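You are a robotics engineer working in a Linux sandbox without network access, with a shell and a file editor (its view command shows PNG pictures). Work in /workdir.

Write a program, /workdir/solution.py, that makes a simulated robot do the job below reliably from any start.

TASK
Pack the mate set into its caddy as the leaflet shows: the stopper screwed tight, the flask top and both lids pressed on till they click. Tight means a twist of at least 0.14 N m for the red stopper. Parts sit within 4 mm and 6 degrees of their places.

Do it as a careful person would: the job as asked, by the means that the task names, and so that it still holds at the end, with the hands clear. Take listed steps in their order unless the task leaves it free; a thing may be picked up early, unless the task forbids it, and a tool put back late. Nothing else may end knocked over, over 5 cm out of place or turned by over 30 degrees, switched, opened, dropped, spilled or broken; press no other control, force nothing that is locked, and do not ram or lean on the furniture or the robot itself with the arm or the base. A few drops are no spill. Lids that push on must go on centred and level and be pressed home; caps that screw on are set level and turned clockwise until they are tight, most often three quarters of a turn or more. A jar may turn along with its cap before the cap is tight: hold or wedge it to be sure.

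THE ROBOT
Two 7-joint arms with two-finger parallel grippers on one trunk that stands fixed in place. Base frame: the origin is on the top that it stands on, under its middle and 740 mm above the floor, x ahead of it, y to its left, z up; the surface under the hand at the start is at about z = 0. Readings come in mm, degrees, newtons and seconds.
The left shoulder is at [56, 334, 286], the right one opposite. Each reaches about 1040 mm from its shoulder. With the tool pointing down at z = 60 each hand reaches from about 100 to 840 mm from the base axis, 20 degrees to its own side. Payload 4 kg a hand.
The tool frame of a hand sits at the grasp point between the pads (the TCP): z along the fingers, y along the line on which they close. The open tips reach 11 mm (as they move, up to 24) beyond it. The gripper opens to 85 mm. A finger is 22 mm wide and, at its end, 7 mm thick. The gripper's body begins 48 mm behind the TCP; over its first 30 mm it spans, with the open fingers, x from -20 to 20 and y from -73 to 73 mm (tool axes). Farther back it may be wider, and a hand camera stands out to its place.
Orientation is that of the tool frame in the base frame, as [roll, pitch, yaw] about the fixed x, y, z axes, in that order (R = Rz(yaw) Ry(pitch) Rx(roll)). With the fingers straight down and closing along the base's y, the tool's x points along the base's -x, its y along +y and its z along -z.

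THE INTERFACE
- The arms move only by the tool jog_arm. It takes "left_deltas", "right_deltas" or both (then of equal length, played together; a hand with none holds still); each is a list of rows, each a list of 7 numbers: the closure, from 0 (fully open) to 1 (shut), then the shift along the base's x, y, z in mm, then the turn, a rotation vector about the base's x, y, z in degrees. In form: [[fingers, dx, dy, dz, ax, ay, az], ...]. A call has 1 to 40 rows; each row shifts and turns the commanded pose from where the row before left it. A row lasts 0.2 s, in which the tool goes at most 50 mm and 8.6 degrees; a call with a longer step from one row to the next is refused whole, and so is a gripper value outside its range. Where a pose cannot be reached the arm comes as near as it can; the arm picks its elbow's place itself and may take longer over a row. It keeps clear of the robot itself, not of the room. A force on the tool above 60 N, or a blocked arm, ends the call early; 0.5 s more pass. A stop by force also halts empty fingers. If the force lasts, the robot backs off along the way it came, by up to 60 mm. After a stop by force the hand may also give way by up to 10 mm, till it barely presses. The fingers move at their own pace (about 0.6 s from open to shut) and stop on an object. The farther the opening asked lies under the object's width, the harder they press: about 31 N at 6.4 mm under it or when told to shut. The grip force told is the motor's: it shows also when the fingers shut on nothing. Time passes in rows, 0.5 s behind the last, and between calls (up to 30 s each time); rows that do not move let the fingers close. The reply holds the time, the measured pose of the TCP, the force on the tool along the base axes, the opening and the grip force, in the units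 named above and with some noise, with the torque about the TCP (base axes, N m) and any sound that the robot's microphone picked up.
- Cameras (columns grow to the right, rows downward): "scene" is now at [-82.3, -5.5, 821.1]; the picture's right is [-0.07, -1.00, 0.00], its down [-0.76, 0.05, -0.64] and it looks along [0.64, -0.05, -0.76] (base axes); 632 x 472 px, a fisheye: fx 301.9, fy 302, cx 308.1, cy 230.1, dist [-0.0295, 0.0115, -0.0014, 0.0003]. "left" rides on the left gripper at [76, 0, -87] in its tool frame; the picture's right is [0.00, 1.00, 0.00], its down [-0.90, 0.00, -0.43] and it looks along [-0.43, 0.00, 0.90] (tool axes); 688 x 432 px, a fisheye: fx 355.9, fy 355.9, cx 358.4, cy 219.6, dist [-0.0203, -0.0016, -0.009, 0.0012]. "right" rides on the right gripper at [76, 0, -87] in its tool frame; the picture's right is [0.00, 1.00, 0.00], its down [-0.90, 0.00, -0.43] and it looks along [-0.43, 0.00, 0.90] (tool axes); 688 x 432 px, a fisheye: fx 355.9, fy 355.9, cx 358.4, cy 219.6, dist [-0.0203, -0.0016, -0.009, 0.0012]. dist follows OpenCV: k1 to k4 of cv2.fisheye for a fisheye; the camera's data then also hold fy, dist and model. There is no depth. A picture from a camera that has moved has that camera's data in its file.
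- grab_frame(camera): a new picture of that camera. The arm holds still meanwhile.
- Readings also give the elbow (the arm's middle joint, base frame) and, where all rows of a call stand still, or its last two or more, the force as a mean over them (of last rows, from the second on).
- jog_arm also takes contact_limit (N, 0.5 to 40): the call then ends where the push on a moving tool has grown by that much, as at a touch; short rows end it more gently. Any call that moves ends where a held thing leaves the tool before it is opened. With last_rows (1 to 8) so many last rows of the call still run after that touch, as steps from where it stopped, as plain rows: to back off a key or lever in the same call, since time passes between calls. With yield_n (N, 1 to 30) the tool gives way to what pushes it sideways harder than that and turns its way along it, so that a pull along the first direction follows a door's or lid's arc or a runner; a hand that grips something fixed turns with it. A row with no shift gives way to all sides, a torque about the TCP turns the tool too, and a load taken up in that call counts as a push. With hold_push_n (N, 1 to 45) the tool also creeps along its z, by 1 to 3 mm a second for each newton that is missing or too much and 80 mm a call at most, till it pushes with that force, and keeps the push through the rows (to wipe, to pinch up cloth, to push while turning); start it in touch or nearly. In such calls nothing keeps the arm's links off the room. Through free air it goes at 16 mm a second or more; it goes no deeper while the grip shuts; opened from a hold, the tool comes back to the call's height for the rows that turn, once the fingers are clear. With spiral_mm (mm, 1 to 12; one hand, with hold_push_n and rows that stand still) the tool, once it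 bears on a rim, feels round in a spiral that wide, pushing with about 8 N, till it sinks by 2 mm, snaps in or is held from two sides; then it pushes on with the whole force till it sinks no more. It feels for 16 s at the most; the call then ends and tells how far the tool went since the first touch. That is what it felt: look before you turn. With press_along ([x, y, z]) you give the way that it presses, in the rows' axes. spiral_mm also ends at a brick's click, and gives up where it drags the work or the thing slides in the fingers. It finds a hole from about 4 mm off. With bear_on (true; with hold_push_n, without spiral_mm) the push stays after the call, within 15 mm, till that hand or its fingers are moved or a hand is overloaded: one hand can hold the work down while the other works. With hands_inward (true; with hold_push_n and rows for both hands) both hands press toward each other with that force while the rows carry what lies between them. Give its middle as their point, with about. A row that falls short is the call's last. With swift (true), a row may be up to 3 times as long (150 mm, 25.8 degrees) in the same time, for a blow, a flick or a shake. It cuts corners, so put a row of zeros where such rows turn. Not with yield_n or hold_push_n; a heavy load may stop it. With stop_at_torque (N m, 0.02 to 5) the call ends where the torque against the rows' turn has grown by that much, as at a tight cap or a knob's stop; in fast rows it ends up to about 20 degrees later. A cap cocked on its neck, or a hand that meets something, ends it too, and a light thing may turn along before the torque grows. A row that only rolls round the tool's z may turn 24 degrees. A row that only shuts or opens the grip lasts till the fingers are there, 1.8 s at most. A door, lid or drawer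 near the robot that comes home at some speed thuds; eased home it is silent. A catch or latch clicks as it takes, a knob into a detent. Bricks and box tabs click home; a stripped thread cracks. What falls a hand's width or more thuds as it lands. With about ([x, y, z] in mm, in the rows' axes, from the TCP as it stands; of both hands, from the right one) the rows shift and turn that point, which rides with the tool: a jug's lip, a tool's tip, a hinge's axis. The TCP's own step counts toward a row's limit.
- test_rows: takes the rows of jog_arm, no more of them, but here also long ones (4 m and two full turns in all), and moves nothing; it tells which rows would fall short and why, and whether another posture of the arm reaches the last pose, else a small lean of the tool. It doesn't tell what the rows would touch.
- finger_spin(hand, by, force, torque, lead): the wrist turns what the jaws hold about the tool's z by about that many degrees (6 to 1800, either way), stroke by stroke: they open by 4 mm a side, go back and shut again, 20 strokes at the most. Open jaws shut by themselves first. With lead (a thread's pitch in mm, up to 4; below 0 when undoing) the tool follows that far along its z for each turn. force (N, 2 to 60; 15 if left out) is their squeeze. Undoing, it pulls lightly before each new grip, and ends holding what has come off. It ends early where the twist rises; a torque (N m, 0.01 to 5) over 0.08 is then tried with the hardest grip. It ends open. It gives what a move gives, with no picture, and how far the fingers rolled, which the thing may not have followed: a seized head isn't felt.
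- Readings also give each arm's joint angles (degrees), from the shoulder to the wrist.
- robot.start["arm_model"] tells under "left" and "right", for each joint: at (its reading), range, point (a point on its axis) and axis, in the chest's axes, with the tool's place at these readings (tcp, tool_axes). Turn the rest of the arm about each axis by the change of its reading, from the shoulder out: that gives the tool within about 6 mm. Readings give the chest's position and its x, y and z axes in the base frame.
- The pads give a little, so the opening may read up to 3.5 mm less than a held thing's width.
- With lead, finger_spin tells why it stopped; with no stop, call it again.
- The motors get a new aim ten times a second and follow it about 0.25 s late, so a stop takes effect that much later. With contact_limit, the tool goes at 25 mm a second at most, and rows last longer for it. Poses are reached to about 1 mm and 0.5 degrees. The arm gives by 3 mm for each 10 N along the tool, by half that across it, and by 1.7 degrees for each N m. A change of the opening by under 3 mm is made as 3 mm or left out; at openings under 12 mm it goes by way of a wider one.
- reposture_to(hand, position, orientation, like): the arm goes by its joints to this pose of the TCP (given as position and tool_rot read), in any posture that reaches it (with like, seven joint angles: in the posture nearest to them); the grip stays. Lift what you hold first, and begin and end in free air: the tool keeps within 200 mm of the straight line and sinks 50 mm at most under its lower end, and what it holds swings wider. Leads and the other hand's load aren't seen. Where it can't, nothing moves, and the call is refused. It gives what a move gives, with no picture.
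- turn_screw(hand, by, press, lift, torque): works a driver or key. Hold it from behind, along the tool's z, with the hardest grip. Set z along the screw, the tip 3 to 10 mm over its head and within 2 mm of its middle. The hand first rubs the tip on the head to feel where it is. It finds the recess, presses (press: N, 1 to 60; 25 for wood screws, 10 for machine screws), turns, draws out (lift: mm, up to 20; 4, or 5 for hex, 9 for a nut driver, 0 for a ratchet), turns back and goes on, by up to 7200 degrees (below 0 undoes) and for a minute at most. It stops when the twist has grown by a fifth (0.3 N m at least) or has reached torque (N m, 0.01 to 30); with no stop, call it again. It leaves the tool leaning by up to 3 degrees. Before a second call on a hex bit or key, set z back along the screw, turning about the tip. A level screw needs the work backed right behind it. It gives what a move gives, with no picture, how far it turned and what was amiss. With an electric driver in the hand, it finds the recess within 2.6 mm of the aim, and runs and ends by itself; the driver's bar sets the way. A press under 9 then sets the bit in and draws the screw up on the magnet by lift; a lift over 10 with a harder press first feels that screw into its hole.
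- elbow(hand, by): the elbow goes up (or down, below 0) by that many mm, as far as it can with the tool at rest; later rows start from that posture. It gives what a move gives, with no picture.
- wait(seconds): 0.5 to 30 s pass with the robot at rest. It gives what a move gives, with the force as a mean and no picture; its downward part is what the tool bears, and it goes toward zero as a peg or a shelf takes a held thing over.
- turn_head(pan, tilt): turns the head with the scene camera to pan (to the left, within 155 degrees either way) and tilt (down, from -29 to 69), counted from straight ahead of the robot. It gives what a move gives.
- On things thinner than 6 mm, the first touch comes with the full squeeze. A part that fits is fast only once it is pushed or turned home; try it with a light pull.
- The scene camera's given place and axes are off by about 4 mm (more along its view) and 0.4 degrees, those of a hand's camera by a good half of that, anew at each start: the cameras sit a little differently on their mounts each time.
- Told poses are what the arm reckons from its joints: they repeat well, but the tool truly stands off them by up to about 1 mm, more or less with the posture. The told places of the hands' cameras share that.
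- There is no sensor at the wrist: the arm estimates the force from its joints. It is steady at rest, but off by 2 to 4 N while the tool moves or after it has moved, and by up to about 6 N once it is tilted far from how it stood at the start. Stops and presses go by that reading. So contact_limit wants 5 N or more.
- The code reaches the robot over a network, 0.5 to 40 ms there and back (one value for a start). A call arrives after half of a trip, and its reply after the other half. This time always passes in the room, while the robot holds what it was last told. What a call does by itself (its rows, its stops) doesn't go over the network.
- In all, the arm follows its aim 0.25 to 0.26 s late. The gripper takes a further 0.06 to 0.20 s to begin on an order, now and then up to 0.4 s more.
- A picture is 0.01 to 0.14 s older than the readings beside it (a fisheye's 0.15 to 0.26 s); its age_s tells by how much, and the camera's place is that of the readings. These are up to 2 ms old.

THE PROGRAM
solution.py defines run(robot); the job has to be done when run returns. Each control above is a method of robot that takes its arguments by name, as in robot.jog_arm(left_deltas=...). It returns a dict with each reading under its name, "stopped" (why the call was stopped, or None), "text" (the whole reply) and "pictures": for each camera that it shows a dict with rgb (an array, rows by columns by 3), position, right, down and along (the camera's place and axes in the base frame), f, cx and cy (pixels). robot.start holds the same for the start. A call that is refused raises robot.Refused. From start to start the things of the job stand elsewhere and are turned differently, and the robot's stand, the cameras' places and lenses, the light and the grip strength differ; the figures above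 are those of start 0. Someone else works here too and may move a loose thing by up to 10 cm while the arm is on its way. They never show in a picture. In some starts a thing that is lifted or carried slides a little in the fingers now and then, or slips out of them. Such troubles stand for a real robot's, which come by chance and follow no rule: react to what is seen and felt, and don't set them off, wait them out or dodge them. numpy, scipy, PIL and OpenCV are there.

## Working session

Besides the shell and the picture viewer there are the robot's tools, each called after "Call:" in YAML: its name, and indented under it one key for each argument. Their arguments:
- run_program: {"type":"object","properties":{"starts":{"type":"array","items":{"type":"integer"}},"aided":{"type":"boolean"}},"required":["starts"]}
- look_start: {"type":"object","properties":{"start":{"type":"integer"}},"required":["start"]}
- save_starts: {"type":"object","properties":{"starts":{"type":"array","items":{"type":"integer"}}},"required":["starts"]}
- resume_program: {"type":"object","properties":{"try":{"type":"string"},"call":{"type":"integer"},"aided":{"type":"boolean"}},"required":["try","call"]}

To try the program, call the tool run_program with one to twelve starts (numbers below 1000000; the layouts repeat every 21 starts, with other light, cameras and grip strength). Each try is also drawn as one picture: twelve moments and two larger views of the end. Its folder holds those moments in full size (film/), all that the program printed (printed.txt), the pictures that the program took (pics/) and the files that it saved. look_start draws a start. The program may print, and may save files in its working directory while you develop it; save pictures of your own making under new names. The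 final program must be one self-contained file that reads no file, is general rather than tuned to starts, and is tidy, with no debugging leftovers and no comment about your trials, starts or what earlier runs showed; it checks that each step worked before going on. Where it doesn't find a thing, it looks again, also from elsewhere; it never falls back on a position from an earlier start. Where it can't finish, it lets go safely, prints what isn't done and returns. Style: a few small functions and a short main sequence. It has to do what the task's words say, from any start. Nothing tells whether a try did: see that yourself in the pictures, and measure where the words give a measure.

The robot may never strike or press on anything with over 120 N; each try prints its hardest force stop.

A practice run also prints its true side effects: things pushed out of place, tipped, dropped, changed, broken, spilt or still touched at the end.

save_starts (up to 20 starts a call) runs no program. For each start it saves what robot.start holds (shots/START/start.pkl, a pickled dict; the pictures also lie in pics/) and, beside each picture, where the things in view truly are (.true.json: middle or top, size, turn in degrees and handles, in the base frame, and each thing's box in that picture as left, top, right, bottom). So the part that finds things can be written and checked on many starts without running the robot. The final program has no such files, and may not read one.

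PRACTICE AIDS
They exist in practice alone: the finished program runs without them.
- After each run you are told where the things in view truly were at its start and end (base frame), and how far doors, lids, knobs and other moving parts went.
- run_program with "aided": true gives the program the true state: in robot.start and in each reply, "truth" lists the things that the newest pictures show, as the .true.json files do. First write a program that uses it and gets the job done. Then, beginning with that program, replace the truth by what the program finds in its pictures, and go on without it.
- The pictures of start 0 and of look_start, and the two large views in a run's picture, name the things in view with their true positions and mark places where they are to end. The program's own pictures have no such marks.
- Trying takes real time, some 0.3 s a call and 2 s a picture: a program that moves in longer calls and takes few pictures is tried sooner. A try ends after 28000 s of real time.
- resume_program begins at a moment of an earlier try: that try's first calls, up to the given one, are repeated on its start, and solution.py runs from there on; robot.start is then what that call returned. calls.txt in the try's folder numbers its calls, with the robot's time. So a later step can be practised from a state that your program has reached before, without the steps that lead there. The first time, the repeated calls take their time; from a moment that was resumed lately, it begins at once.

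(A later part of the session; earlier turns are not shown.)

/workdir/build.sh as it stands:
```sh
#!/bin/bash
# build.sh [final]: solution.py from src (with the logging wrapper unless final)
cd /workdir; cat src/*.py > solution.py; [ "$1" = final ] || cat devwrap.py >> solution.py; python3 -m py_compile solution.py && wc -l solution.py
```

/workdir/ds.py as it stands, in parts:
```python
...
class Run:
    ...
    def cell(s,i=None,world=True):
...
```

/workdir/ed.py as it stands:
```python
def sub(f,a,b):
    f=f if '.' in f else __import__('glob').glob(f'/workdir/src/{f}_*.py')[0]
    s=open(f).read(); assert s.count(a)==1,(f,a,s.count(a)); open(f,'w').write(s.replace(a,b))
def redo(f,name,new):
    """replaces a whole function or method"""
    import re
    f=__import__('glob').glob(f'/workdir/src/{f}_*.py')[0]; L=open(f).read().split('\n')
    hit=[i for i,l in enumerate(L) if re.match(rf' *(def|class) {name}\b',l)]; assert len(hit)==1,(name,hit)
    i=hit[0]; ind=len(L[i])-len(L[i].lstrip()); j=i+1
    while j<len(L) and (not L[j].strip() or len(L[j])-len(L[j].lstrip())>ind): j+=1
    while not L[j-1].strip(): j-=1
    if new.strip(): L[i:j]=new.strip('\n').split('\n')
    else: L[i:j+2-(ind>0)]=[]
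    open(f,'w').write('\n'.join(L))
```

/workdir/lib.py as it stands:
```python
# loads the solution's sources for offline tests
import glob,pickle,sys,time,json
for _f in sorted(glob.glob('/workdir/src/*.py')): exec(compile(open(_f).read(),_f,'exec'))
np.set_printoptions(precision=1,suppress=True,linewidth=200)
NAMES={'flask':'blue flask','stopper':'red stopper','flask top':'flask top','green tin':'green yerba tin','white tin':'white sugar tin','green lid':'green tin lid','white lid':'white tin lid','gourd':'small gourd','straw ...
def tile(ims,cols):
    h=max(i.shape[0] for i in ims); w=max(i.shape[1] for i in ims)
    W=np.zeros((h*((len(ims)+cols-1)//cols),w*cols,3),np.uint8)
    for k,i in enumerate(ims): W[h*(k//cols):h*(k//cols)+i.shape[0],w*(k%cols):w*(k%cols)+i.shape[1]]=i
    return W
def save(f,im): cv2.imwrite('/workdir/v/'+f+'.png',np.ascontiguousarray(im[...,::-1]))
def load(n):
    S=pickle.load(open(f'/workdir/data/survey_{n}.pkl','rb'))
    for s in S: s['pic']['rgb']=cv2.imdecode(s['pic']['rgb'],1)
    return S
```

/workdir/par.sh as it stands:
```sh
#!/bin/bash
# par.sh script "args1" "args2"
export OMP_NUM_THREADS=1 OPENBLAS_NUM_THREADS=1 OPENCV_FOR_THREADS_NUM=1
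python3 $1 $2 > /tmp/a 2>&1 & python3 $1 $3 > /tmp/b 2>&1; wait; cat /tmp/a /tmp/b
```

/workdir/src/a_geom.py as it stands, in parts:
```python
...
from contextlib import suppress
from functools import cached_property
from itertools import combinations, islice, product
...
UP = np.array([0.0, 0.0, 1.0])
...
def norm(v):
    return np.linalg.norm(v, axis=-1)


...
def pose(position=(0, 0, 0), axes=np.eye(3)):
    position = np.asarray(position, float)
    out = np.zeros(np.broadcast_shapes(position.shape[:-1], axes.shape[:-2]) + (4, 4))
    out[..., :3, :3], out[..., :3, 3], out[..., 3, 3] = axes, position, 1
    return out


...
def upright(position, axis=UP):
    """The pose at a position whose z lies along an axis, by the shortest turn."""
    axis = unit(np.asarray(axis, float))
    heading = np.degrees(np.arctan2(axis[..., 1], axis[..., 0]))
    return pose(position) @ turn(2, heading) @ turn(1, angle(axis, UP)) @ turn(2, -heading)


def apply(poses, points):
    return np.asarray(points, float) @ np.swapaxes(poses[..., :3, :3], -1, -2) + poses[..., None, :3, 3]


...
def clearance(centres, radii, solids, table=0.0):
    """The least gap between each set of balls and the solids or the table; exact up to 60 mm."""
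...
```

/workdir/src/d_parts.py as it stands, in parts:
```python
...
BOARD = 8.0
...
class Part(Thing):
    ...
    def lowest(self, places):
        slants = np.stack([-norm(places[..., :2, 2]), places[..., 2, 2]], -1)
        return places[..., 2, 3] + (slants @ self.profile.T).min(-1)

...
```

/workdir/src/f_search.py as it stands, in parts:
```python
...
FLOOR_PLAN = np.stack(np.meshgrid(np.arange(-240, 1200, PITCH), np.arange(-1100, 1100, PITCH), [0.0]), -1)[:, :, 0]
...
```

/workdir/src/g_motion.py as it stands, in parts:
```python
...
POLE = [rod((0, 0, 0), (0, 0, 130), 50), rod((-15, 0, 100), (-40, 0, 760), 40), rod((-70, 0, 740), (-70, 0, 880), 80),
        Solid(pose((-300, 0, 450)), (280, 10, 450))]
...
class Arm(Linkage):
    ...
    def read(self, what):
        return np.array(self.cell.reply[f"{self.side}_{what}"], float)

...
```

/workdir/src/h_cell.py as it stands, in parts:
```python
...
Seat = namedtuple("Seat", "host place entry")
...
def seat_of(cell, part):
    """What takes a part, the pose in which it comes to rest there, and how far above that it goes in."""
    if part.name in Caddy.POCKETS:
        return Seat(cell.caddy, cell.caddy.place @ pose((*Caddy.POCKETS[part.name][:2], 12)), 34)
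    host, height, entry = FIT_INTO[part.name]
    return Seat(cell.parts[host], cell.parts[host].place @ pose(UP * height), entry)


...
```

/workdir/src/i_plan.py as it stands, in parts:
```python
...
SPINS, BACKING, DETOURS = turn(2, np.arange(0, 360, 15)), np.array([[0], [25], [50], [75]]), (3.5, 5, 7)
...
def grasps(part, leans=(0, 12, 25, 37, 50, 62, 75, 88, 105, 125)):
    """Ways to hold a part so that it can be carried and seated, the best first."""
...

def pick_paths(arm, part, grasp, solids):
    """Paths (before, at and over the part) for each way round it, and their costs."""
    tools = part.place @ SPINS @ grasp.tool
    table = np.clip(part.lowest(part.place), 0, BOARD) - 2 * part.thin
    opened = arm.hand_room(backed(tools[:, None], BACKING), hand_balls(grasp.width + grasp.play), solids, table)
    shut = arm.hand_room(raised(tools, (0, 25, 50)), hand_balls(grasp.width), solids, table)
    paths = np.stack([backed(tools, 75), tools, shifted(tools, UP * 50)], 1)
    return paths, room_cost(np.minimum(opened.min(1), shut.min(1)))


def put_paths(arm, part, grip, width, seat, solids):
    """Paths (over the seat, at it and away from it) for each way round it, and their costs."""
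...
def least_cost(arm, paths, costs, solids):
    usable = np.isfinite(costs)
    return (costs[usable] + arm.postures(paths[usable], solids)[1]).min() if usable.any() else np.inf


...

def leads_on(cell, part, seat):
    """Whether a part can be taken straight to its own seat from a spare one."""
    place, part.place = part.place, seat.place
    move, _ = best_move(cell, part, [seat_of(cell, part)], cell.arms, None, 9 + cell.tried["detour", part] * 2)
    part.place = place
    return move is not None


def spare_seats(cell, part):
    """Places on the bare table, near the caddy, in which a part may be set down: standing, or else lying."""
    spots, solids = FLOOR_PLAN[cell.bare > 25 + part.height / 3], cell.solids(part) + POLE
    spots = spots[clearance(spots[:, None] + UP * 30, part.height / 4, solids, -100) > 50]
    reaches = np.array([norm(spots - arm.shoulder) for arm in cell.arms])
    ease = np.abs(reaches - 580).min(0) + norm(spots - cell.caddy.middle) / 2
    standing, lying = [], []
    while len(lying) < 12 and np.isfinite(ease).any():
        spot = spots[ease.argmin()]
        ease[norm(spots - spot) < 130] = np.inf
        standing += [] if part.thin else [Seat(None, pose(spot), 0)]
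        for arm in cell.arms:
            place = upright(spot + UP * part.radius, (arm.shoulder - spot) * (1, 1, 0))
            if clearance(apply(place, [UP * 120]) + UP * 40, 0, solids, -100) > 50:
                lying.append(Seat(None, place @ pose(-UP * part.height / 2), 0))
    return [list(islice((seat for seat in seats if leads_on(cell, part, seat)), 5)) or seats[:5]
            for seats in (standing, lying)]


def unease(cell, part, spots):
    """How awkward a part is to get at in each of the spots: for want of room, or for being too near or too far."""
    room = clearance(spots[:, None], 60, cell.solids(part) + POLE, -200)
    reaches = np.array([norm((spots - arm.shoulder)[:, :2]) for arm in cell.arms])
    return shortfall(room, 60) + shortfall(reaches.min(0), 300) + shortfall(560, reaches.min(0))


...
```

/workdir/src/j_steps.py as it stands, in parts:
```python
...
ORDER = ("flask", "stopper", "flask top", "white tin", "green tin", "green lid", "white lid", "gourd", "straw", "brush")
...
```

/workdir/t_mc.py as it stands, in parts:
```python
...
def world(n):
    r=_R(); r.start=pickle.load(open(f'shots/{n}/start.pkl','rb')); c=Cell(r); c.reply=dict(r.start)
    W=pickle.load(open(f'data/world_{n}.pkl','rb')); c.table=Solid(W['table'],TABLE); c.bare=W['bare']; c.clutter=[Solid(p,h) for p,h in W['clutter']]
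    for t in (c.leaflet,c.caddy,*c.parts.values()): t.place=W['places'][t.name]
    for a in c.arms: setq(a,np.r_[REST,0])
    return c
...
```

```bash
cd /workdir; export OMP_NUM_THREADS=1 OPENBLAS_NUM_THREADS=1; cat > /tmp/e.py <<'E'
exec(open('/workdir/ed.py').read())
redo('i','leads_on','''
def finishing_grasps(cell, part, solids):
    """The costs, arms and grasps by which a part is most easily put into its own seat."""
    found, seat = [], seat_of(cell, part)
    for grasp, arm in product(grasps(part), cell.arms):
        putting = put_paths(arm, part, np.linalg.inv(grasp.tool), grasp.width, seat, solids)
        found.append((grasp.cost + least_cost(arm, *putting, solids), arm, grasp))
    return sorted(found, key=lambda way: way[0])[:90]
''')
redo('i','spare_seats','''
def spare_seats(cell, part):
    """Places on the bare table from which a part can go on to its seat: standing, or else lying."""
    def leads_on(seat):
        there = copy(part)
        there.place = seat.place
        return any(cost + least_cost(arm, *pick_paths(arm, there, grasp, solids), solids) < limit
                   for cost, arm, grasp in finishes if cost < limit)

    spots, solids = FLOOR_PLAN[cell.bare > 25 + part.height / 3], cell.solids(part) + POLE
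    spots = spots[clearance(spots[:, None] + UP * 30, part.height / 4, solids, -100) > 50]
    reaches = np.array([norm(spots - arm.shoulder) for arm in cell.arms])
    ease = np.abs(reaches - 580).min(0) + norm(spots - cell.caddy.middle) / 2
    finishes, limit = finishing_grasps(cell, part, solids), 9 + 2 * cell.tried["detour", part]
    standing, lying = [], []
    while len(lying) < 12 and np.isfinite(ease).any():
        spot = spots[ease.argmin()]
        ease[norm(spots - spot) < 130] = np.inf
        standing += [] if part.thin else [Seat(None, pose(spot), 0)]
        for arm in cell.arms:
            place = upright(spot + UP * part.radius, (arm.shoulder - spot) * (1, 1, 0))
            if clearance(apply(place, [UP * 120]) + UP * 40, 0, solids, -100) > 50:
                lying.append(Seat(None, place @ pose(-UP * part.height / 2), 0))
    return [list(islice(filter(leads_on, seats), 5)) or seats[:5] for seats in (standing, lying)]
''')
sub('a','from functools','from copy import copy\nfrom functools')
E
python /tmp/e.py; ./build.sh; head -12 bench.py; cat src/d_parts.py | sed -n 1,140p
```

```text
1887 solution.py
# survey data sets: 0..15 (old pattern) and recorded runs; yields cell (true places), views, truth
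exec(open('/workdir/ds.py').read().split('if __name__')[0])
from fake import Fake
RING=FLOOR_PLAN[(norm(FLOOR_PLAN-(330,0,0))<330)][::9]
def balance(c,V,B=None):
    B=B or {k:Balance() for k in('left','right','scene')}
    for v in V: v.gains=B[v.side].gains(v,RING if v.side=='scene' else FLOOR_PLAN[c.region()][::9])
    return B
def dataset(n):
    if n.isdigit():
        S=load(n); c=Cell(Fake(n,None)); V=[]
        for s in S:


# ---------------------------------------------------------------- the things

PAINTS = {  # hue and saturation, each from and to
    "red": (-20, 11, 0.42, 1), "brown": (13, 27, 0.42, 0.85), "orange": (23, 34, 0.57, 1), "gold": (32, 47, 0.68, 1),
    "green": (64, 135, 0.39, 1), "blue": (170, 235, 0.17, 1), "table": (62, 130, 0.12, 0.3),
    "white": (-60, 55, 0, 0.22), "steel": (-60, 55, 0, 0.33)}
TABLE_COLOUR = np.array([0.935, 1, 0.79])
BOARD = 8.0


def layer(paint):
    """The number of a paint's layer in a view's maps."""
    return 8 + list(PAINTS).index(paint)


def circle(radius, spacing=2.5):
    """Points on a circle round the z axis, and their tangents."""
    a = np.linspace(0, 2 * np.pi, max(8, int(2 * np.pi * radius / spacing)), endpoint=False)
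    return radius * np.c_[np.cos(a), np.sin(a), 0 * a], np.c_[-np.sin(a), np.cos(a), 0 * a]


def polyline(corners, spacing):
    """Points along a line through corners, and their tangents."""
    corners = np.array(corners, float)
    sides = [np.linspace(a, b, int(norm(b - a) / spacing))[1:-1] for a, b in zip(corners, corners[1:])]
    return np.vstack(sides), unit(np.vstack([np.gradient(side, axis=0) for side in sides]))


def joined(pieces):
    return tuple(np.concatenate(column) for column in zip(*pieces))


def evenly(count, *columns):
    """So many rows of the columns, spread evenly."""
    return [column[np.linspace(0, len(column) - 1, count).round().astype(int)] for column in columns]


class Thing:
    """Something on the table. Its key is a point within its main paint; a plain one shows no other paint."""

    place, lost, missed, packed = None, False, (), False
    plain, thin, guesses = False, False, 5000

    @property
    def middle(self):
        return apply(self.place, [UP * self.height / 2])[0]

    def stances(self):
        """The ways in which it may rest, by the height of its key."""
        return [turn(2, np.arange(0, 360, 10))]

    def patterns(self, eyes):
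        """For each eye: a turn that faces it, edge points, their tangents, painted spots, their paints,
        and spots beside it."""
        edges, paints = evenly(150, *self.outline(None)), np.full(len(self.spots), layer(self.paint))
        return np.eye(4), *(column[None] for column in (*edges, self.spots, paints, self.beside))

    def likelihood(self, places, under):
        """How likely it is to rest in each of these places (0 to 1), with things up to so high under it."""
        return 1.0

    def hull(self):
        return apply(self.place, self.outline(None)[0])


class Caddy(Thing):
    HALF = np.array([148.0, 55.0, 23.0])
    POCKETS = {"flask": (-108, 8, 29.9), "green tin": (-36, 12, 26.9), "white tin": (30, 16, 22.8),
               "gourd": (102, 6, 34.2), "straw": (-2, -38, 6.8), "brush": (58, -38, 5.3)}
    name, paint, height, radius, key, plain = "caddy", "brown", 46.0, 55.0, UP * 46, True
    spots = np.stack(grid(np.linspace(-140, 140, 9), (-47, 0, 47), [46.0]), -1)
    beside = np.stack(grid((-175, 175), (-40, 0, 40), [23.0]), -1)

    def solids(self):
        return [Solid(self.place @ pose(UP * self.HALF[2]), self.HALF)]

    def hull(self):
        return np.r_[super().hull(), super().hull() * (1, 1, 0)]

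    def outline(self, eye):
        pieces = [polyline(self.HALF * [(-1, -1, 0), (1, -1, 0), (1, 1, 0), (-1, 1, 0), (-1, -1, 0)], 4)]
        pieces += [(circle(r)[0] + (x, y, 0), circle(r)[1]) for x, y, r in self.POCKETS.values()]
        points, tangents = joined(pieces)
        return points + UP * self.height, tangents


class Cloth(Thing):
    """A heap of cloth, known by the cells of the floor plan that it covers low down and high up."""

    name, paint, plain = "cloth", "blue", True

    def __init__(self, low=(), high=()):
        self.low, self.boxes, self.place = low, [], pose() if len(low) > 100 else None
        for cells, top, fringe in ((low, 45, 8), (high, 115, 28)):
            if len(cells) > 100:
                middle, size, heading = cv2.minAreaRect(np.float32(cells[:, :2]))
                self.boxes.append(Solid(pose((*middle, 0)) @ turn(2, heading), (*(np.array(size) / 2 - fringe), top)))

    def solids(self):
        return self.boxes

    def hull(self):
        return np.r_[self.low, self.low + UP * 40]


class Leaflet(Thing):
    """A board that leans back over its foot plate."""

    FACE = pose((0, -20, 132)) @ turn(0, 60)
    name, paint, height, radius, key, guesses = "leaflet", "white", 265.0, 100.0, np.array([0, 15.0, 195]), 16000
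    spots = np.r_[apply(FACE, np.stack(grid(np.linspace(-200, 200, 7), (-40, 20, 80, 140), [0.0]), -1)),
                  np.stack(grid(np.linspace(-195, 195, 5), [80], [2.0]), -1)]
    beside = np.stack(grid((-170, -60, 60, 170), [-125], [0.0]), -1)

    def solids(self):
        return [Solid(self.place @ self.FACE, (210, 153, 3), 3), Solid(self.place, (210, 96, 4), 3),
                Solid(self.place @ pose((0, 30, 50)), (135, 60, 50)),
                Solid(self.place @ pose((0, 40, 110)), (135, 35, 60))]

    def outline(self, eye):
        foot, top, back = ([(x, y, z) for x in (-210, 210)] for y, z in ((-96, 2), (56, 264), (96, 2)))
        return polyline([foot[0], foot[1], top[1], top[0], foot[0], back[0], back[1], foot[1]], 6)


class Part(Thing):
    """A round part, all told as (radius, height) from its foot: its profile, the circles that show on it and
    circles on which its paints lie, the main paint first. Its bands are the heights between which it may be held."""

    def __init__(self, name, key, bands, profile, rings, coats):
        self.name, self.key, self.bands, self.profile = name, UP * key, bands, np.array(profile, float)
        self.radius, self.height = self.profile.max(0)
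        self.rings, self.coats, self.paint, self.thin = rings, coats, next(iter(coats)), bool(self.radius < 10)
        eyes = apply(pose(UP * self.height / 2) @ turn(1, np.arange(5, 180, 10)), [UP * 400])[:, 0]
        looks = [evenly(48, *self.outline(eye)) + evenly(12, *self.painted(eye)) + evenly(10, self.around(eye))
                 for eye in eyes]
        self.templates = [np.array(column) for column in zip(*looks)]

    def radius_at(self, z):
```

```bash
cd /workdir; export OMP_NUM_THREADS=1 OPENBLAS_NUM_THREADS=1; grep -n cached_property -A2 src/*.py | head -30; cat > t_prof.py <<'E'
exec(open('t_mc.py').read().split("if __name__")[0])
for n in map(int,sys.argv[1:]):
  c=world(n)
  for k in ORDER:
    p=c.parts[k]; t=time.process_time(); s=spare_seats(c,p); print(n,k,[len(x) for x in s],f'{time.process_time()-t:.1f}s',flush=True)
    p.place=seat_of(c,p).place; p.packed=True
E
./par.sh t_prof.py 0 6
```

```text
src/a_geom.py:4:from functools import cached_property
src/a_geom.py-5-from itertools import combinations, islice, product
src/a_geom.py-6-
--
src/e_vision.py:46:    @cached_property
src/e_vision.py-47-    def lab(self):
src/e_vision.py-48-        return softened(self.rgb)
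--
src/e_vision.py:68:    @cached_property
src/e_vision.py-69-    def maps(self):
src/e_vision.py-70-        """Layers from 0 to 255: edges in eight directions, then each paint."""
Traceback (most recent call last):
  File "/workdir/t_prof.py", line 5, in <module>
    p=c.parts[k]; t=time.process_time(); s=spare_seats(c,p); print(n,k,[len(x) for x in s],f'{time.process_time()-t:.1f}s',flush=True)
                                           ~~~~~~~~~~~^^^^^
  File "/workdir/src/i_plan.py", line 145, in spare_seats
    return [list(islice(filter(leads_on, seats), 5)) or seats[:5] for seats in (standing, lying)]
            ~~~~^^^^^^^^^^^^^^^^^^^^^^^^^^^^^^^^^^^^
  File "/workdir/src/i_plan.py", line 126, in leads_on
    there = copy(part)
TypeError: 'module' object is not callable. Did you mean: 'copy.copy(...)'?
Traceback (most recent call last):
  File "/workdir/t_prof.py", line 5, in <module>
    p=c.parts[k]; t=time.process_time(); s=spare_seats(c,p); print(n,k,[len(x) for x in s],f'{time.process_time()-t:.1f}s',flush=True)
                                           ~~~~~~~~~~~^^^^^
  File "/workdir/src/i_plan.py", line 145, in spare_seats
    return [list(islice(filter(leads_on, seats), 5)) or seats[:5] for seats in (standing, lying)]
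            ~~~~^^^^^^^^^^^^^^^^^^^^^^^^^^^^^^^^^^^^
  File "/workdir/src/i_plan.py", line 126, in leads_on
    there = copy(part)
TypeError: 'module' object is not callable. Did you mean: 'copy.copy(...)'?
```

```bash
cd /workdir; export OMP_NUM_THREADS=1 OPENBLAS_NUM_THREADS=1; cat > /tmp/e.py <<'E'
exec(open('/workdir/ed.py').read())
sub('a','from copy import copy\n','')
sub('i','''        there = copy(part)
        there.place = seat.place
        return any(cost + least_cost(arm, *pick_paths(arm, there, grasp, solids), solids) < limit''','''        return any(cost + least_cost(arm, *pick_paths(arm, part, grasp, solids, seat), solids) < limit''')
sub('i','''def pick_paths(arm, part, grasp, solids):
    """Paths (before, at and over the part) for each way round it, and their costs."""
    tools = part.place @ SPINS @ grasp.tool
    table = np.clip(part.lowest(part.place), 0, BOARD) - 2 * part.thin
''','''def pick_paths(arm, part, grasp, solids, seat=None):
    """Paths (before, at and over the part, where it is or in a seat) for each way round it, and their costs."""
    place = (seat or part).place
    tools, table = place @ SPINS @ grasp.tool, np.clip(part.lowest(place), 0, BOARD) - 2 * part.thin
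''')
E
python /tmp/e.py; ./build.sh; ./par.sh t_prof.py 0 6
```

```text
1884 solution.py
0 flask [5, 5] 5.8s
0 stopper [5, 5] 7.1s
0 flask top [5, 5] 9.0s
0 white tin [5, 5] 8.1s
0 green tin [5, 4] 9.3s
0 green lid [5, 1] 8.4s
0 white lid [5, 5] 8.9s
0 gourd [5, 5] 4.1s
0 straw [0, 5] 11.5s
0 brush [0, 5] 11.9s
6 flask [5, 5] 4.5s
6 stopper [5, 5] 5.8s
6 flask top [5, 5] 5.6s
6 white tin [5, 5] 6.0s
6 green tin [5, 5] 5.2s
6 green lid [5, 5] 5.0s
6 white lid [5, 2] 8.8s
6 gourd [5, 5] 3.4s
6 straw [0, 5] 11.3s
6 brush [0, 5] 12.0s
```

```bash
cd /workdir; timeout 560 ./par.sh sim.py "3" "19" | tail -30
```

```text
== 3
The mate set is packed.
clock 975 real 52 cpu 51 calls 543 pics 93 MB 143
== 19
The mate set is packed.
clock 970 real 100 cpu 97 calls 532 pics 90 MB 134
short 1
```

Call:
run_program:
  starts: [75,76,77,78,79,80,81,82,84,90,94,95]
  aided: true

```text
start 75: the program ran to its end; ended at 987 s after 511 calls; force stops 0; side effects: none; picture: runs/031_start75/film.png
truly, at the start (base frame, mm): mate caddy middle [503.0, 98.0, 23.0], turned -71.0 degrees; blue flask middle [624.0, -242.0, 91.0], turned -50.0 degrees; green yerba tin middle [275.0, 197.0, 58.0], turned -50.0 degrees; white sugar tin middle [296.0, 339.0, 51.0], turned -60.0 degrees; small gourd middle [531.0, -212.0, 47.0], turned 130.0 degrees; metal straw middle [187.0, 159.0, 92.0], turned 135.0 degrees; straw brush middle [149.0, 201.0, 83.0], turned 135.0 degrees; red stopper middle [631.0, -21.0, 18.0], turned -148.0 degrees; flask top middle [727.0, -87.0, 35.0], turned 84.0 degrees; green tin lid middle [369.0, 260.0, 20.0], turned -75.0 degrees; white tin lid middle [211.0, 82.0, 19.0], turned 61.0 degrees; mate set leaflet middle [262.0, -194.0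, 133.0], turned 131.0 degrees; flask board middle [671.0, -185.0, 4.0], turned 138.0 degrees; tin board middle [226.0, 240.0, 19.0], turned 135.0 degrees
truly, at the end (base frame, mm): mate caddy middle [503.0, 98.0, 23.0], turned -71.0 degrees; blue flask middle [475.0, 204.0, 95.0], turned 0.0 degrees; green yerba tin middle [503.0, 138.0, 62.0], turned -113.0 degrees; white sugar tin middle [528.0, 75.0, 55.0], turned -68.0 degrees; small gourd middle [541.0, 3.0, 51.0], turned 154.0 degrees; metal straw middle [466.0, 87.0, 96.0], turned 110.0 degrees; straw brush middle [484.0, 32.0, 87.0], turned 87.0 degrees; red stopper middle [475.0, 204.0, 179.0], turned -94.0 degrees; flask top middle [475.0, 204.0, 179.0], turned 121.0 degrees; green tin lid middle [503.0, 138.0, 116.0], turned -45.0 degrees; white tin lid middle [528.0, 75.0, 101.0], turned -1.0 degrees
The mate set is packed.
clock 987 real 1604 cpu 160 calls 511 pics 95 MB 230

start 76: the program ran to its end; ended at 990 s after 516 calls; force stops 0; side effects: none; picture: runs/031_start76/film.png
truly, at the start (base frame, mm): mate caddy middle [563.0, 74.0, 23.0], turned -46.0 degrees; blue flask middle [253.0, -96.0, 91.0], turned -178.0 degrees; green yerba tin middle [597.0, 341.0, 58.0], turned 136.0 degrees; white sugar tin middle [757.0, 322.0, 51.0], turned -109.0 degrees; small gourd middle [293.0, 62.0, 47.0], turned 21.0 degrees; metal straw middle [654.0, 379.0, 92.0], turned 45.0 degrees; straw brush middle [696.0, 417.0, 83.0], turned 45.0 degrees; red stopper middle [351.0, -59.0, 23.0], turned -63.0 degrees; flask top middle [411.0, -148.0, 35.0], turned -122.0 degrees; green tin lid middle [855.0, 355.0, 22.0], turned 6.0 degrees; white tin lid middle [747.0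, 205.0, 22.0], turned 14.0 degrees; flask board middle [311.0, -85.0, 4.0], turned 45.0 degrees; mate set leaflet middle [413.0, 416.0, 133.0], turned 51.0 degrees
truly, at the end (base frame, mm): mate caddy middle [563.0, 74.0, 23.0], turned -46.0 degrees; blue flask middle [494.0, 158.0, 95.0], turned -138.0 degrees; green yerba tin middle [547.0, 108.0, 62.0], turned -27.0 degrees; white sugar tin middle [596.0, 64.0, 55.0], turned -106.0 degrees; small gourd middle [638.0, 5.0, 51.0], turned -73.0 degrees; metal straw middle [533.0, 49.0, 96.0], turned 4.0 degrees; straw brush middle [578.0, 8.0, 87.0], turned -18.0 degrees; flask top middle [494.0, 158.0, 179.0], turned -80.0 degrees; green tin lid middle [547.0, 108.0, 116.0], turned 47.0 degrees; white tin lid middle [596.0, 64.0, 101.0], turned -5.0 degrees; mate set leaflet middle [413.0, 416.0, 133.0], turned 51.0 degrees
Setback: the green lid slipped out of the fingers
The mate set is packed.
clock 990 real 1601 cpu 140 calls 516 pics 99 MB 242

start 77: the program ran to its end; ended at 885 s after 477 calls; force stops 0; side effects: none; picture: runs/031_start77/film.png
truly, at the start (base frame, mm): mate caddy middle [534.0, 291.0, 23.0], turned 180.0 degrees; blue flask middle [399.0, -94.0, 91.0], turned 0.0 degrees; green yerba tin middle [436.0, 432.0, 50.0], turned -56.0 degrees; white sugar tin middle [428.0, 698.0, 51.0], turned -176.0 degrees; small gourd middle [447.0, 90.0, 47.0], turned 29.0 degrees; metal straw middle [445.0, 580.0, 92.0], turned 90.0 degrees; straw brush middle [448.0, 637.0, 83.0], turned 90.0 degrees; red stopper middle [601.0, -50.0, 23.0], turned -153.0 degrees; flask top middle [497.0, -65.0, 35.0], turned 27.0 degrees; green tin lid middle [626.0, 718.0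, 20.0], turned 148.0 degrees; white tin lid middle [583.0, 515.0, 22.0], turned 33.0 degrees; tin board middle [530.0, 610.0, 19.0], turned 90.0 degrees; mate set leaflet middle [253.0, 354.0, 133.0], turned 90.0 degrees; flask board middle [495.0, 8.0, 4.0], turned 95.0 degrees
truly, at the end (base frame, mm): mate caddy middle [534.0, 291.0, 23.0], turned 180.0 degrees; blue flask middle [642.0, 282.0, 95.0], turned 52.0 degrees; green yerba tin middle [571.0, 279.0, 62.0], turned -18.0 degrees; white sugar tin middle [505.0, 275.0, 55.0], turned 136.0 degrees; small gourd middle [432.0, 285.0, 51.0], turned 91.0 degrees; metal straw middle [537.0, 329.0, 96.0], turned 55.0 degrees; straw brush middle [473.0, 329.0, 87.0], turned 40.0 degrees; flask top middle [642.0, 282.0, 179.0], turned 64.0 degrees; green tin lid middle [571.0, 279.0, 116.0], turned 100.0 degrees; white tin lid middle [505.0, 275.0, 101.0], turned 13.0 degrees; mate set leaflet middle [253.0, 354.0, 133.0], turned 90.0 degrees
Setback: the flask top isn't where it was
The mate set is packed.
clock 885 real 1426 cpu 110 calls 477 pics 94 MB 227

start 78: the program ran to its end; ended at 1168 s after 560 calls; force stops 0; side effects: none; picture: runs/031_start78/film.png
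truly, at the start (base frame, mm): mate caddy middle [444.0, -36.0, 23.0], turned -157.0 degrees; blue flask middle [212.0, -320.0, 29.0], turned 86.0 degrees; green yerba tin middle [434.0, 296.0, 58.0], turned 128.0 degrees; white sugar tin middle [602.0, 274.0, 22.0], turned -91.0 degrees; small gourd middle [396.0, -346.0, 47.0], turned -111.0 degrees; metal straw middle [331.0, 297.0, 92.0], turned 92.0 degrees; straw brush middle [332.0, 354.0, 83.0], turned 92.0 degrees; red stopper middle [281.0, -214.0, 17.0], turned 105.0 degrees; flask top middle [557.0, -386.0, 31.0], turned 130.0 degrees; green tin lid middle [557.0, 415.0, 18.0], turned 103.0 degrees; white tin lid middle [515.0, 274.0, 22.0], turned -4.0 degrees; tin board middle [415.0, 330.0, 19.0], turned 92.0 degrees; flask board middle [426.0, -297.0, 4.0], turned 88.0 degrees; mate set leaflet middle [163.0, -12.0, 133.0], turned 90.0 degrees
truly, at the end (base frame, mm): mate caddy middle [444.0, -36.0, 23.0], turned -157.0 degrees; blue flask middle [547.0, -1.0, 95.0], turned 107.0 degrees; green yerba tin middle [482.0, -33.0, 62.0], turned -124.0 degrees; white sugar tin middle [423.0, -63.0, 55.0], turned -171.0 degrees; small gourd middle [352.0, -81.0, 51.0], turned -67.0 degrees; metal straw middle [430.0, -1.0, 96.0], turned 61.0 degrees; straw brush middle [378.0, -25.0, 87.0], turned 40.0 degrees; flask top middle [547.0, -1.0, 179.0], turned 160.0 degrees; green tin lid middle [482.0, -33.0, 116.0], turned 79.0 degrees; white tin lid middle [423.0, -63.0, 101.0], turned -50.0 degrees; sky-blue t-shirt middle [284.0, -573.0, 32.0], its own corners (two of the hem, then the upper outer ends) [[280.0, -494.0, 1.0], [288.0, -566.0, 1.0], [186.0, -622.0, 1.0], [361.0, -518.0, 1.0]],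 the middle of its top edge [262.0, -657.0, 5.0], 20% lying open
Setback: the brush doesn't seem to sit right
The mate set is packed.
clock 1168 real 2026 cpu 216 calls 560 pics 105 MB 235

start 79: the program ran to its end; ended at 954 s after 526 calls; force stops 0; side effects: none; picture: runs/031_start79/film.png
truly, at the start (base frame, mm): mate caddy middle [496.0, 79.0, 23.0], turned -41.0 degrees; blue flask middle [194.0, -95.0, 91.0], turned 151.0 degrees; green yerba tin middle [643.0, 240.0, 50.0], turned -81.0 degrees; white sugar tin middle [722.0, 504.0, 43.0], turned 78.0 degrees; small gourd middle [359.0, -50.0, 47.0], turned 6.0 degrees; metal straw middle [675.0, 384.0, 92.0], turned 40.0 degrees; straw brush middle [720.0, 419.0, 83.0], turned 40.0 degrees; red stopper middle [418.0, -127.0, 23.0], turned -171.0 degrees; flask top middle [238.0, 18.0, 33.0], turned 49.0 degrees; green tin lid middle [817.0, 313.0, 22.0], turned 19.0 degrees; white tin lid middle [737.0, 205.0, 22.0], turned 106.0 degrees; mate set leaflet middle [402.0, 402.0, 133.0], turned 47.0 degrees; flask board middle [318.0, -107.0, 4.0], turned 63.0 degrees; tin board middle [753.0, 338.0, 19.0], turned 40.0 degrees
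truly, at the end (base frame, mm): mate caddy middle [496.0, 79.0, 23.0], turned -41.0 degrees; blue flask middle [422.0, 157.0, 95.0], turned 141.0 degrees; green yerba tin middle [478.0, 112.0, 62.0], turned -62.0 degrees; white sugar tin middle [530.0, 72.0, 55.0], turned 37.0 degrees; small gourd middle [578.0, 16.0, 51.0], turned -12.0 degrees; metal straw middle [470.0, 53.0, 96.0], turned -2.0 degrees; straw brush middle [516.0, 13.0, 87.0], turned 0.0 degrees; flask top middle [422.0, 157.0, 179.0], turned 128.0 degrees; green tin lid middle [478.0, 112.0, 116.0], turned -138.0 degrees; white tin lid middle [530.0, 72.0, 101.0], turned 82.0 degrees; mate set leaflet middle [402.0, 402.0, 133.0], turned 47.0 degrees
Setback: the brush doesn't seem to sit right
Setback: the brush doesn't seem to sit right
The mate set is packed.
clock 954 real 1586 cpu 120 calls 526 pics 103 MB 227

start 80: the program ran to its end; ended at 1020 s after 517 calls; force stops 0; side effects: none; picture: runs/031_start80/film.png
truly, at the start (base frame, mm): mate caddy middle [495.0, 185.0, 23.0], turned -106.0 degrees; blue flask middle [920.0, 143.0, 91.0], turned -80.0 degrees; green yerba tin middle [315.0, 160.0, 58.0], turned -159.0 degrees; white sugar tin middle [341.0, 47.0, 43.0], turned -57.0 degrees; small gourd middle [758.0, 198.0, 47.0], turned 6.0 degrees; metal straw middle [258.0, 108.0, 92.0], turned 174.0 degrees; straw brush middle [201.0, 117.0, 83.0], turned 173.0 degrees; red stopper middle [778.0, 284.0, 23.0], turned 140.0 degrees; flask top middle [948.0, 52.0, 31.0], turned 106.0 degrees; green tin lid middle [137.0, 140.0, 22.0], turned -27.0 degrees; white tin lid middle [296.0, 270.0, 22.0], turned 174.0 degrees; mate set leaflet middle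 [540.0, -99.0, 133.0], turned -180.0 degrees; tin board middle [237.0, 196.0, 19.0], turned 174.0 degrees
truly, at the end (base frame, mm): mate caddy middle [495.0, 185.0, 23.0], turned -106.0 degrees; blue flask middle [534.0, 286.0, 95.0], turned -144.0 degrees; green yerba tin middle [518.0, 216.0, 62.0], turned 66.0 degrees; white sugar tin middle [503.0, 150.0, 55.0], turned -43.0 degrees; small gourd middle [473.0, 85.0, 51.0], turned -17.0 degrees; metal straw middle [460.0, 197.0, 96.0], turned -158.0 degrees; straw brush middle [444.0, 140.0, 87.0], turned -164.0 degrees; flask top middle [534.0, 286.0, 179.0], turned -179.0 degrees; green tin lid middle [518.0, 216.0, 116.0], turned 12.0 degrees; white tin lid middle [503.0, 150.0, 102.0], turned 159.0 degrees
The mate set is packed.
clock 1020 real 1659 cpu 148 calls 517 pics 96 MB 220

start 81: the program ran to its end; ended at 931 s after 483 calls; force stops 0; side effects: none; picture: runs/031_start81/film.png
truly, at the start (base frame, mm): mate caddy middle [572.0, 124.0, 23.0], turned 49.0 degrees; blue flask middle [316.0, 32.0, 91.0], turned -110.0 degrees; green yerba tin middle [614.0, 335.0, 58.0], turned -46.0 degrees; white sugar tin middle [792.0, 392.0, 51.0], turned 102.0 degrees; small gourd middle [428.0, -61.0, 47.0], turned 116.0 degrees; metal straw middle [654.0, 379.0, 92.0], turned 45.0 degrees; straw brush middle [696.0, 417.0, 83.0], turned 45.0 degrees; red stopper middle [410.0, -203.0, 18.0], turned -141.0 degrees; flask top middle [333.0, -102.0, 35.0], turned -57.0 degrees; green tin lid middle [882.0, 352.0, 20.0], turned 22.0 degrees; white tin lid middle [778.0, 257.0, 22.0], turned 48.0 degrees; mate set leaflet middle [405.0, 385.0, 133.0], turned 52.0 degrees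; flask board middle [317.0, -71.0, 4.0], turned 39.0 degrees; tin board middle [735.0, 340.0, 19.0], turned 45.0 degrees
truly, at the end (base frame, mm): mate caddy middle [572.0, 124.0, 23.0], turned 49.0 degrees; blue flask middle [496.0, 47.0, 95.0], turned -127.0 degrees; green yerba tin middle [540.0, 104.0, 62.0], turned 118.0 degrees; white sugar tin middle [580.0, 157.0, 55.0], turned 148.0 degrees; small gourd middle [634.0, 204.0, 51.0], turned 144.0 degrees; metal straw middle [599.0, 97.0, 96.0], turned 22.0 degrees; straw brush middle [638.0, 142.0, 87.0], turned 23.0 degrees; flask top middle [496.0, 47.0, 179.0], turned -36.0 degrees; green tin lid middle [540.0, 104.0, 116.0], turned -99.0 degrees; white tin lid middle [580.0, 157.0, 101.0], turned 39.0 degrees; mate set leaflet middle [405.0, 385.0, 133.0], turned 52.0 degrees
The mate set is packed.
clock 931 real 1558 cpu 135 calls 483 pics 91 MB 238

start 82: the program ran to its end; ended at 1172 s after 561 calls; force stops 0; side effects: none; picture: runs/031_start82/film.png
truly, at the start (base frame, mm): mate caddy middle [533.0, 193.0, 23.0], turned 72.0 degrees; blue flask middle [868.0, -53.0, 29.0], turned 1.0 degrees; green yerba tin middle [379.0, 279.0, 50.0], turned -71.0 degrees; white sugar tin middle [158.0, 144.0, 51.0], turned -111.0 degrees; small gourd middle [718.0, 75.0, 43.0], turned 74.0 degrees; metal straw middle [266.0, 80.0, 92.0], turned -176.0 degrees; straw brush middle [209.0, 79.0, 83.0], turned -176.0 degrees; red stopper middle [917.0, 340.0, 18.0], turned 170.0 degrees; flask top middle [766.0, 286.0, 35.0], turned -134.0 degrees; green tin lid middle [166.0, 287.0, 20.0], turned -46.0 degrees; white tin lid middle [254.0, 232.0, 22.0], turned 26.0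 degrees; mate set leaflet middle [477.0, -106.0, 133.0], turned 176.0 degrees; tin board middle [231.0, 163.0, 19.0], turned -176.0 degrees
truly, at the end (base frame, mm): mate caddy middle [533.0, 193.0, 23.0], turned 72.0 degrees; blue flask middle [492.0, 94.0, 95.0], turned -45.0 degrees; green yerba tin middle [511.0, 162.0, 62.0], turned 79.0 degrees; white sugar tin middle [528.0, 226.0, 55.0], turned 89.0 degrees; small gourd middle [559.0, 291.0, 51.0], turned 79.0 degrees; metal straw middle [568.0, 179.0, 96.0], turned -141.0 degrees; straw brush middle [586.0, 237.0, 87.0], turned -139.0 degrees; flask top middle [492.0, 94.0, 179.0], turned -158.0 degrees; green tin lid middle [511.0, 162.0, 116.0], turned 41.0 degrees; white tin lid middle [528.0, 226.0, 101.0], turned 30.0 degrees
Setback: the brush doesn't seem to sit right
The mate set is packed.
clock 1172 real 1961 cpu 209 calls 561 pics 103 MB 253

start 84: the program ran to its end; ended at 1193 s after 546 calls; force stops 0; side effects: none; picture: runs/031_start84/film.png
truly, at the start (base frame, mm): mate caddy middle [537.0, 64.0, 23.0], turned -70.0 degrees; blue flask middle [185.0, -81.0, 91.0], turned -81.0 degrees; green yerba tin middle [733.0, 330.0, 58.0], turned 45.0 degrees; white sugar tin middle [824.0, 487.0, 22.0], turned -47.0 degrees; small gourd middle [350.0, -20.0, 47.0], turned -38.0 degrees; metal straw middle [654.0, 378.0, 92.0], turned 45.0 degrees; straw brush middle [696.0, 417.0, 83.0], turned 45.0 degrees; red stopper middle [394.0, -231.0, 18.0], turned 47.0 degrees; flask top middle [414.0, -82.0, 35.0], turned -56.0 degrees; green tin lid middle [863.0, 337.0, 22.0], turned 170.0 degrees; white tin lid middle [663.0, 174.0, 14.0], turned 131.0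 degrees; flask board middle [316.0, -90.0, 4.0], turned 42.0 degrees; mate set leaflet middle [342.0, 342.0, 133.0], turned 54.0 degrees
truly, at the end (base frame, mm): mate caddy middle [537.0, 64.0, 23.0], turned -70.0 degrees; blue flask middle [507.0, 167.0, 95.0], turned -24.0 degrees; green yerba tin middle [537.0, 101.0, 62.0], turned -160.0 degrees; white sugar tin middle [563.0, 40.0, 55.0], turned -11.0 degrees; small gourd middle [579.0, -29.0, 51.0], turned -23.0 degrees; metal straw middle [502.0, 53.0, 96.0], turned 7.0 degrees; straw brush middle [521.0, -3.0, 87.0], turned 2.0 degrees; flask top middle [507.0, 167.0, 179.0], turned -17.0 degrees; green tin lid middle [537.0, 101.0, 117.0], turned -108.0 degrees; white tin lid middle [563.0, 40.0, 101.0], turned 118.0 degrees; mate set leaflet middle [342.0, 342.0, 133.0], turned 54.0 degrees
The mate set is packed.
clock 1193 real 2099 cpu 261 calls 546 pics 98 MB 234

start 90: the program ran to its end; ended at 1556 s after 678 calls; force stops 0; side effects: mt yerba on the floor; picture: runs/031_start90/film.png
truly, at the start (base frame, mm): mate caddy middle [615.0, -215.0, 23.0], turned -110.0 degrees; blue flask middle [685.0, -704.0, 29.0], turned 17.0 degrees; green yerba tin middle [456.0, -48.0, 50.0], turned 48.0 degrees; white sugar tin middle [523.0, 194.0, 51.0], turned 44.0 degrees; small gourd middle [390.0, -494.0, 43.0], turned -37.0 degrees; metal straw middle [464.0, 90.0, 92.0], turned 88.0 degrees; straw brush middle [469.0, 147.0, 83.0], turned 88.0 degrees; red stopper middle [490.0, -451.0, 23.0], turned 146.0 degrees; flask top middle [664.0, -434.0, 32.0], turned -92.0 degrees; green tin lid middle [646.0, 226.0, 20.0], turned -2.0 degrees; white tin lid middle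 [599.0, 96.0, 22.0], turned 43.0 degrees; mate set leaflet middle [257.0, -215.0, 133.0], turned 93.0 degrees; tin board middle [550.0, 117.0, 19.0], turned 88.0 degrees; flask board middle [530.0, -490.0, 4.0], turned 90.0 degrees
truly, at the end (base frame, mm): mate caddy middle [615.0, -215.0, 23.0], turned -110.0 degrees; blue flask middle [659.0, -116.0, 95.0], turned 132.0 degrees; white sugar tin middle [619.0, -248.0, 55.0], turned 1.0 degrees; small gourd middle [390.0, -494.0, 43.0], turned -37.0 degrees; metal straw middle [464.0, 90.0, 92.0], turned 88.0 degrees; straw brush middle [469.0, 147.0, 83.0], turned 88.0 degrees; flask top middle [659.0, -116.0, 179.0], turned -69.0 degrees; green tin lid middle [646.0, 226.0, 20.0], turned -2.0 degrees; white tin lid middle [599.0, 95.0, 22.0], turned 43.0 degrees; sky-blue t-shirt middle [384.0, -773.0, 32.0], its own corners (two of the hem, then the upper outer ends) [[380.0, -694.0, 1.0], [388.0, -766.0, 1.0], [286.0, -822.0, 1.0], [461.0, -718.0, 1.0]], the middle of its top edge [362.0, -857.0, 5.0], 20% lying open
Setback: the flask slipped out of the fingers
Setback: the flask slipped out of the fingers
Setback: the green tin has shifted in the fingers
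Setback: the green tin slipped out of the fingers
Setback: the green tin isn't where it was
Setback: the green tin isn't where it was
Setback: the green tin isn't where it was
Setback: the green tin isn't where it was
Setback: the green tin isn't where it was
Setback: the green tin isn't where it was
Not done: green tin, green lid, white lid, gourd, straw, brush
clock 1556 real 2449 cpu 341 calls 678 pics 138 MB 251

start 94: the program ran to its end; ended at 1200 s after 593 calls; force stops 0; side effects: none; picture: runs/031_start94/film.png
truly, at the start (base frame, mm): mate caddy middle [606.0, 193.0, 23.0], turned -91.0 degrees; blue flask middle [922.0, -41.0, 29.0], turned -179.0 degrees; green yerba tin middle [417.0, 259.0, 50.0], turned -171.0 degrees; white sugar tin middle [145.0, 93.0, 51.0], turned 34.0 degrees; small gourd middle [749.0, 98.0, 47.0], turned -176.0 degrees; metal straw middle [265.0, 116.0, 92.0], turned -179.0 degrees; straw brush middle [207.0, 118.0, 83.0], turned -179.0 degrees; red stopper middle [869.0, 152.0, 23.0], turned 99.0 degrees; flask top middle [775.0, 319.0, 31.0], turned -92.0 degrees; green tin lid middle [139.0, 252.0, 22.0], turned 107.0 degrees; white tin lid middle [405.0, 82.0, 14.0], turned 44.0 degrees; mate set leaflet middle [458.0, -104.0, 133.0], turned 169.0 degrees; tin board middle [234.0, 201.0, 19.0], turned -179.0 degrees
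truly, at the end (base frame, mm): mate caddy middle [606.0, 193.0, 23.0], turned -91.0 degrees; blue flask middle [615.0, 301.0, 95.0], turned -173.0 degrees; green yerba tin middle [619.0, 228.0, 62.0], turned 0.0 degrees; white sugar tin middle [623.0, 162.0, 55.0], turned -15.0 degrees; small gourd middle [611.0, 90.0, 51.0], turned 160.0 degrees; metal straw middle [568.0, 194.0, 96.0], turned -154.0 degrees; straw brush middle [569.0, 138.0, 87.0], turned 124.0 degrees; flask top middle [615.0, 301.0, 179.0], turned -92.0 degrees; green tin lid middle [619.0, 228.0, 116.0], turned 61.0 degrees; white tin lid middle [623.0, 162.0, 101.0], turned 76.0 degrees
Setback: the green lid slipped out of the fingers
Setback: the white lid slipped out of the fingers
The mate set is packed.
clock 1200 real 2064 cpu 226 calls 593 pics 111 MB 227

start 95: the program ran to its end; ended at 1114 s after 527 calls; force stops 0; side effects: none; picture: runs/031_start95/film.png
truly, at the start (base frame, mm): mate caddy middle [548.0, 147.0, 23.0], turned -72.0 degrees; blue flask middle [204.0, -40.0, 91.0], turned 46.0 degrees; green yerba tin middle [677.0, 316.0, 58.0], turned -113.0 degrees; white sugar tin middle [799.0, 521.0, 22.0], turned 132.0 degrees; small gourd middle [317.0, 23.0, 47.0], turned -72.0 degrees; metal straw middle [654.0, 379.0, 92.0], turned 45.0 degrees; straw brush middle [696.0, 417.0, 83.0], turned 45.0 degrees; red stopper middle [425.0, -22.0, 17.0], turned -16.0 degrees; flask top middle [472.0, -116.0, 31.0], turned 102.0 degrees; green tin lid middle [793.0, 394.0, 22.0], turned -42.0 degrees; white tin lid middle [786.0, 246.0, 22.0], turned -150.0 degrees; mate set leaflet middle [336.0, 328.0, 133.0], turned 44.0 degrees; flask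 board middle [311.0, -85.0, 4.0], turned 45.0 degrees; tin board middle [735.0, 340.0, 19.0], turned 45.0 degrees
truly, at the end (base frame, mm): mate caddy middle [548.0, 147.0, 23.0], turned -72.0 degrees; blue flask middle [523.0, 252.0, 95.0], turned 105.0 degrees; green yerba tin middle [549.0, 185.0, 62.0], turned -100.0 degrees; white sugar tin middle [572.0, 123.0, 55.0], turned 171.0 degrees; small gourd middle [584.0, 52.0, 51.0], turned -33.0 degrees; metal straw middle [511.0, 137.0, 96.0], turned 13.0 degrees; straw brush middle [529.0, 81.0, 87.0], turned 19.0 degrees; flask top middle [523.0, 252.0, 179.0], turned 143.0 degrees; green tin lid middle [549.0, 185.0, 116.0], turned -4.0 degrees; white tin lid middle [572.0, 123.0, 101.0], turned -165.0 degrees; mate set leaflet middle [336.0, 328.0, 133.0], turned 44.0 degrees
The mate set is packed.
clock 1114 real 1970 cpu 238 calls 527 pics 97 MB 226
```

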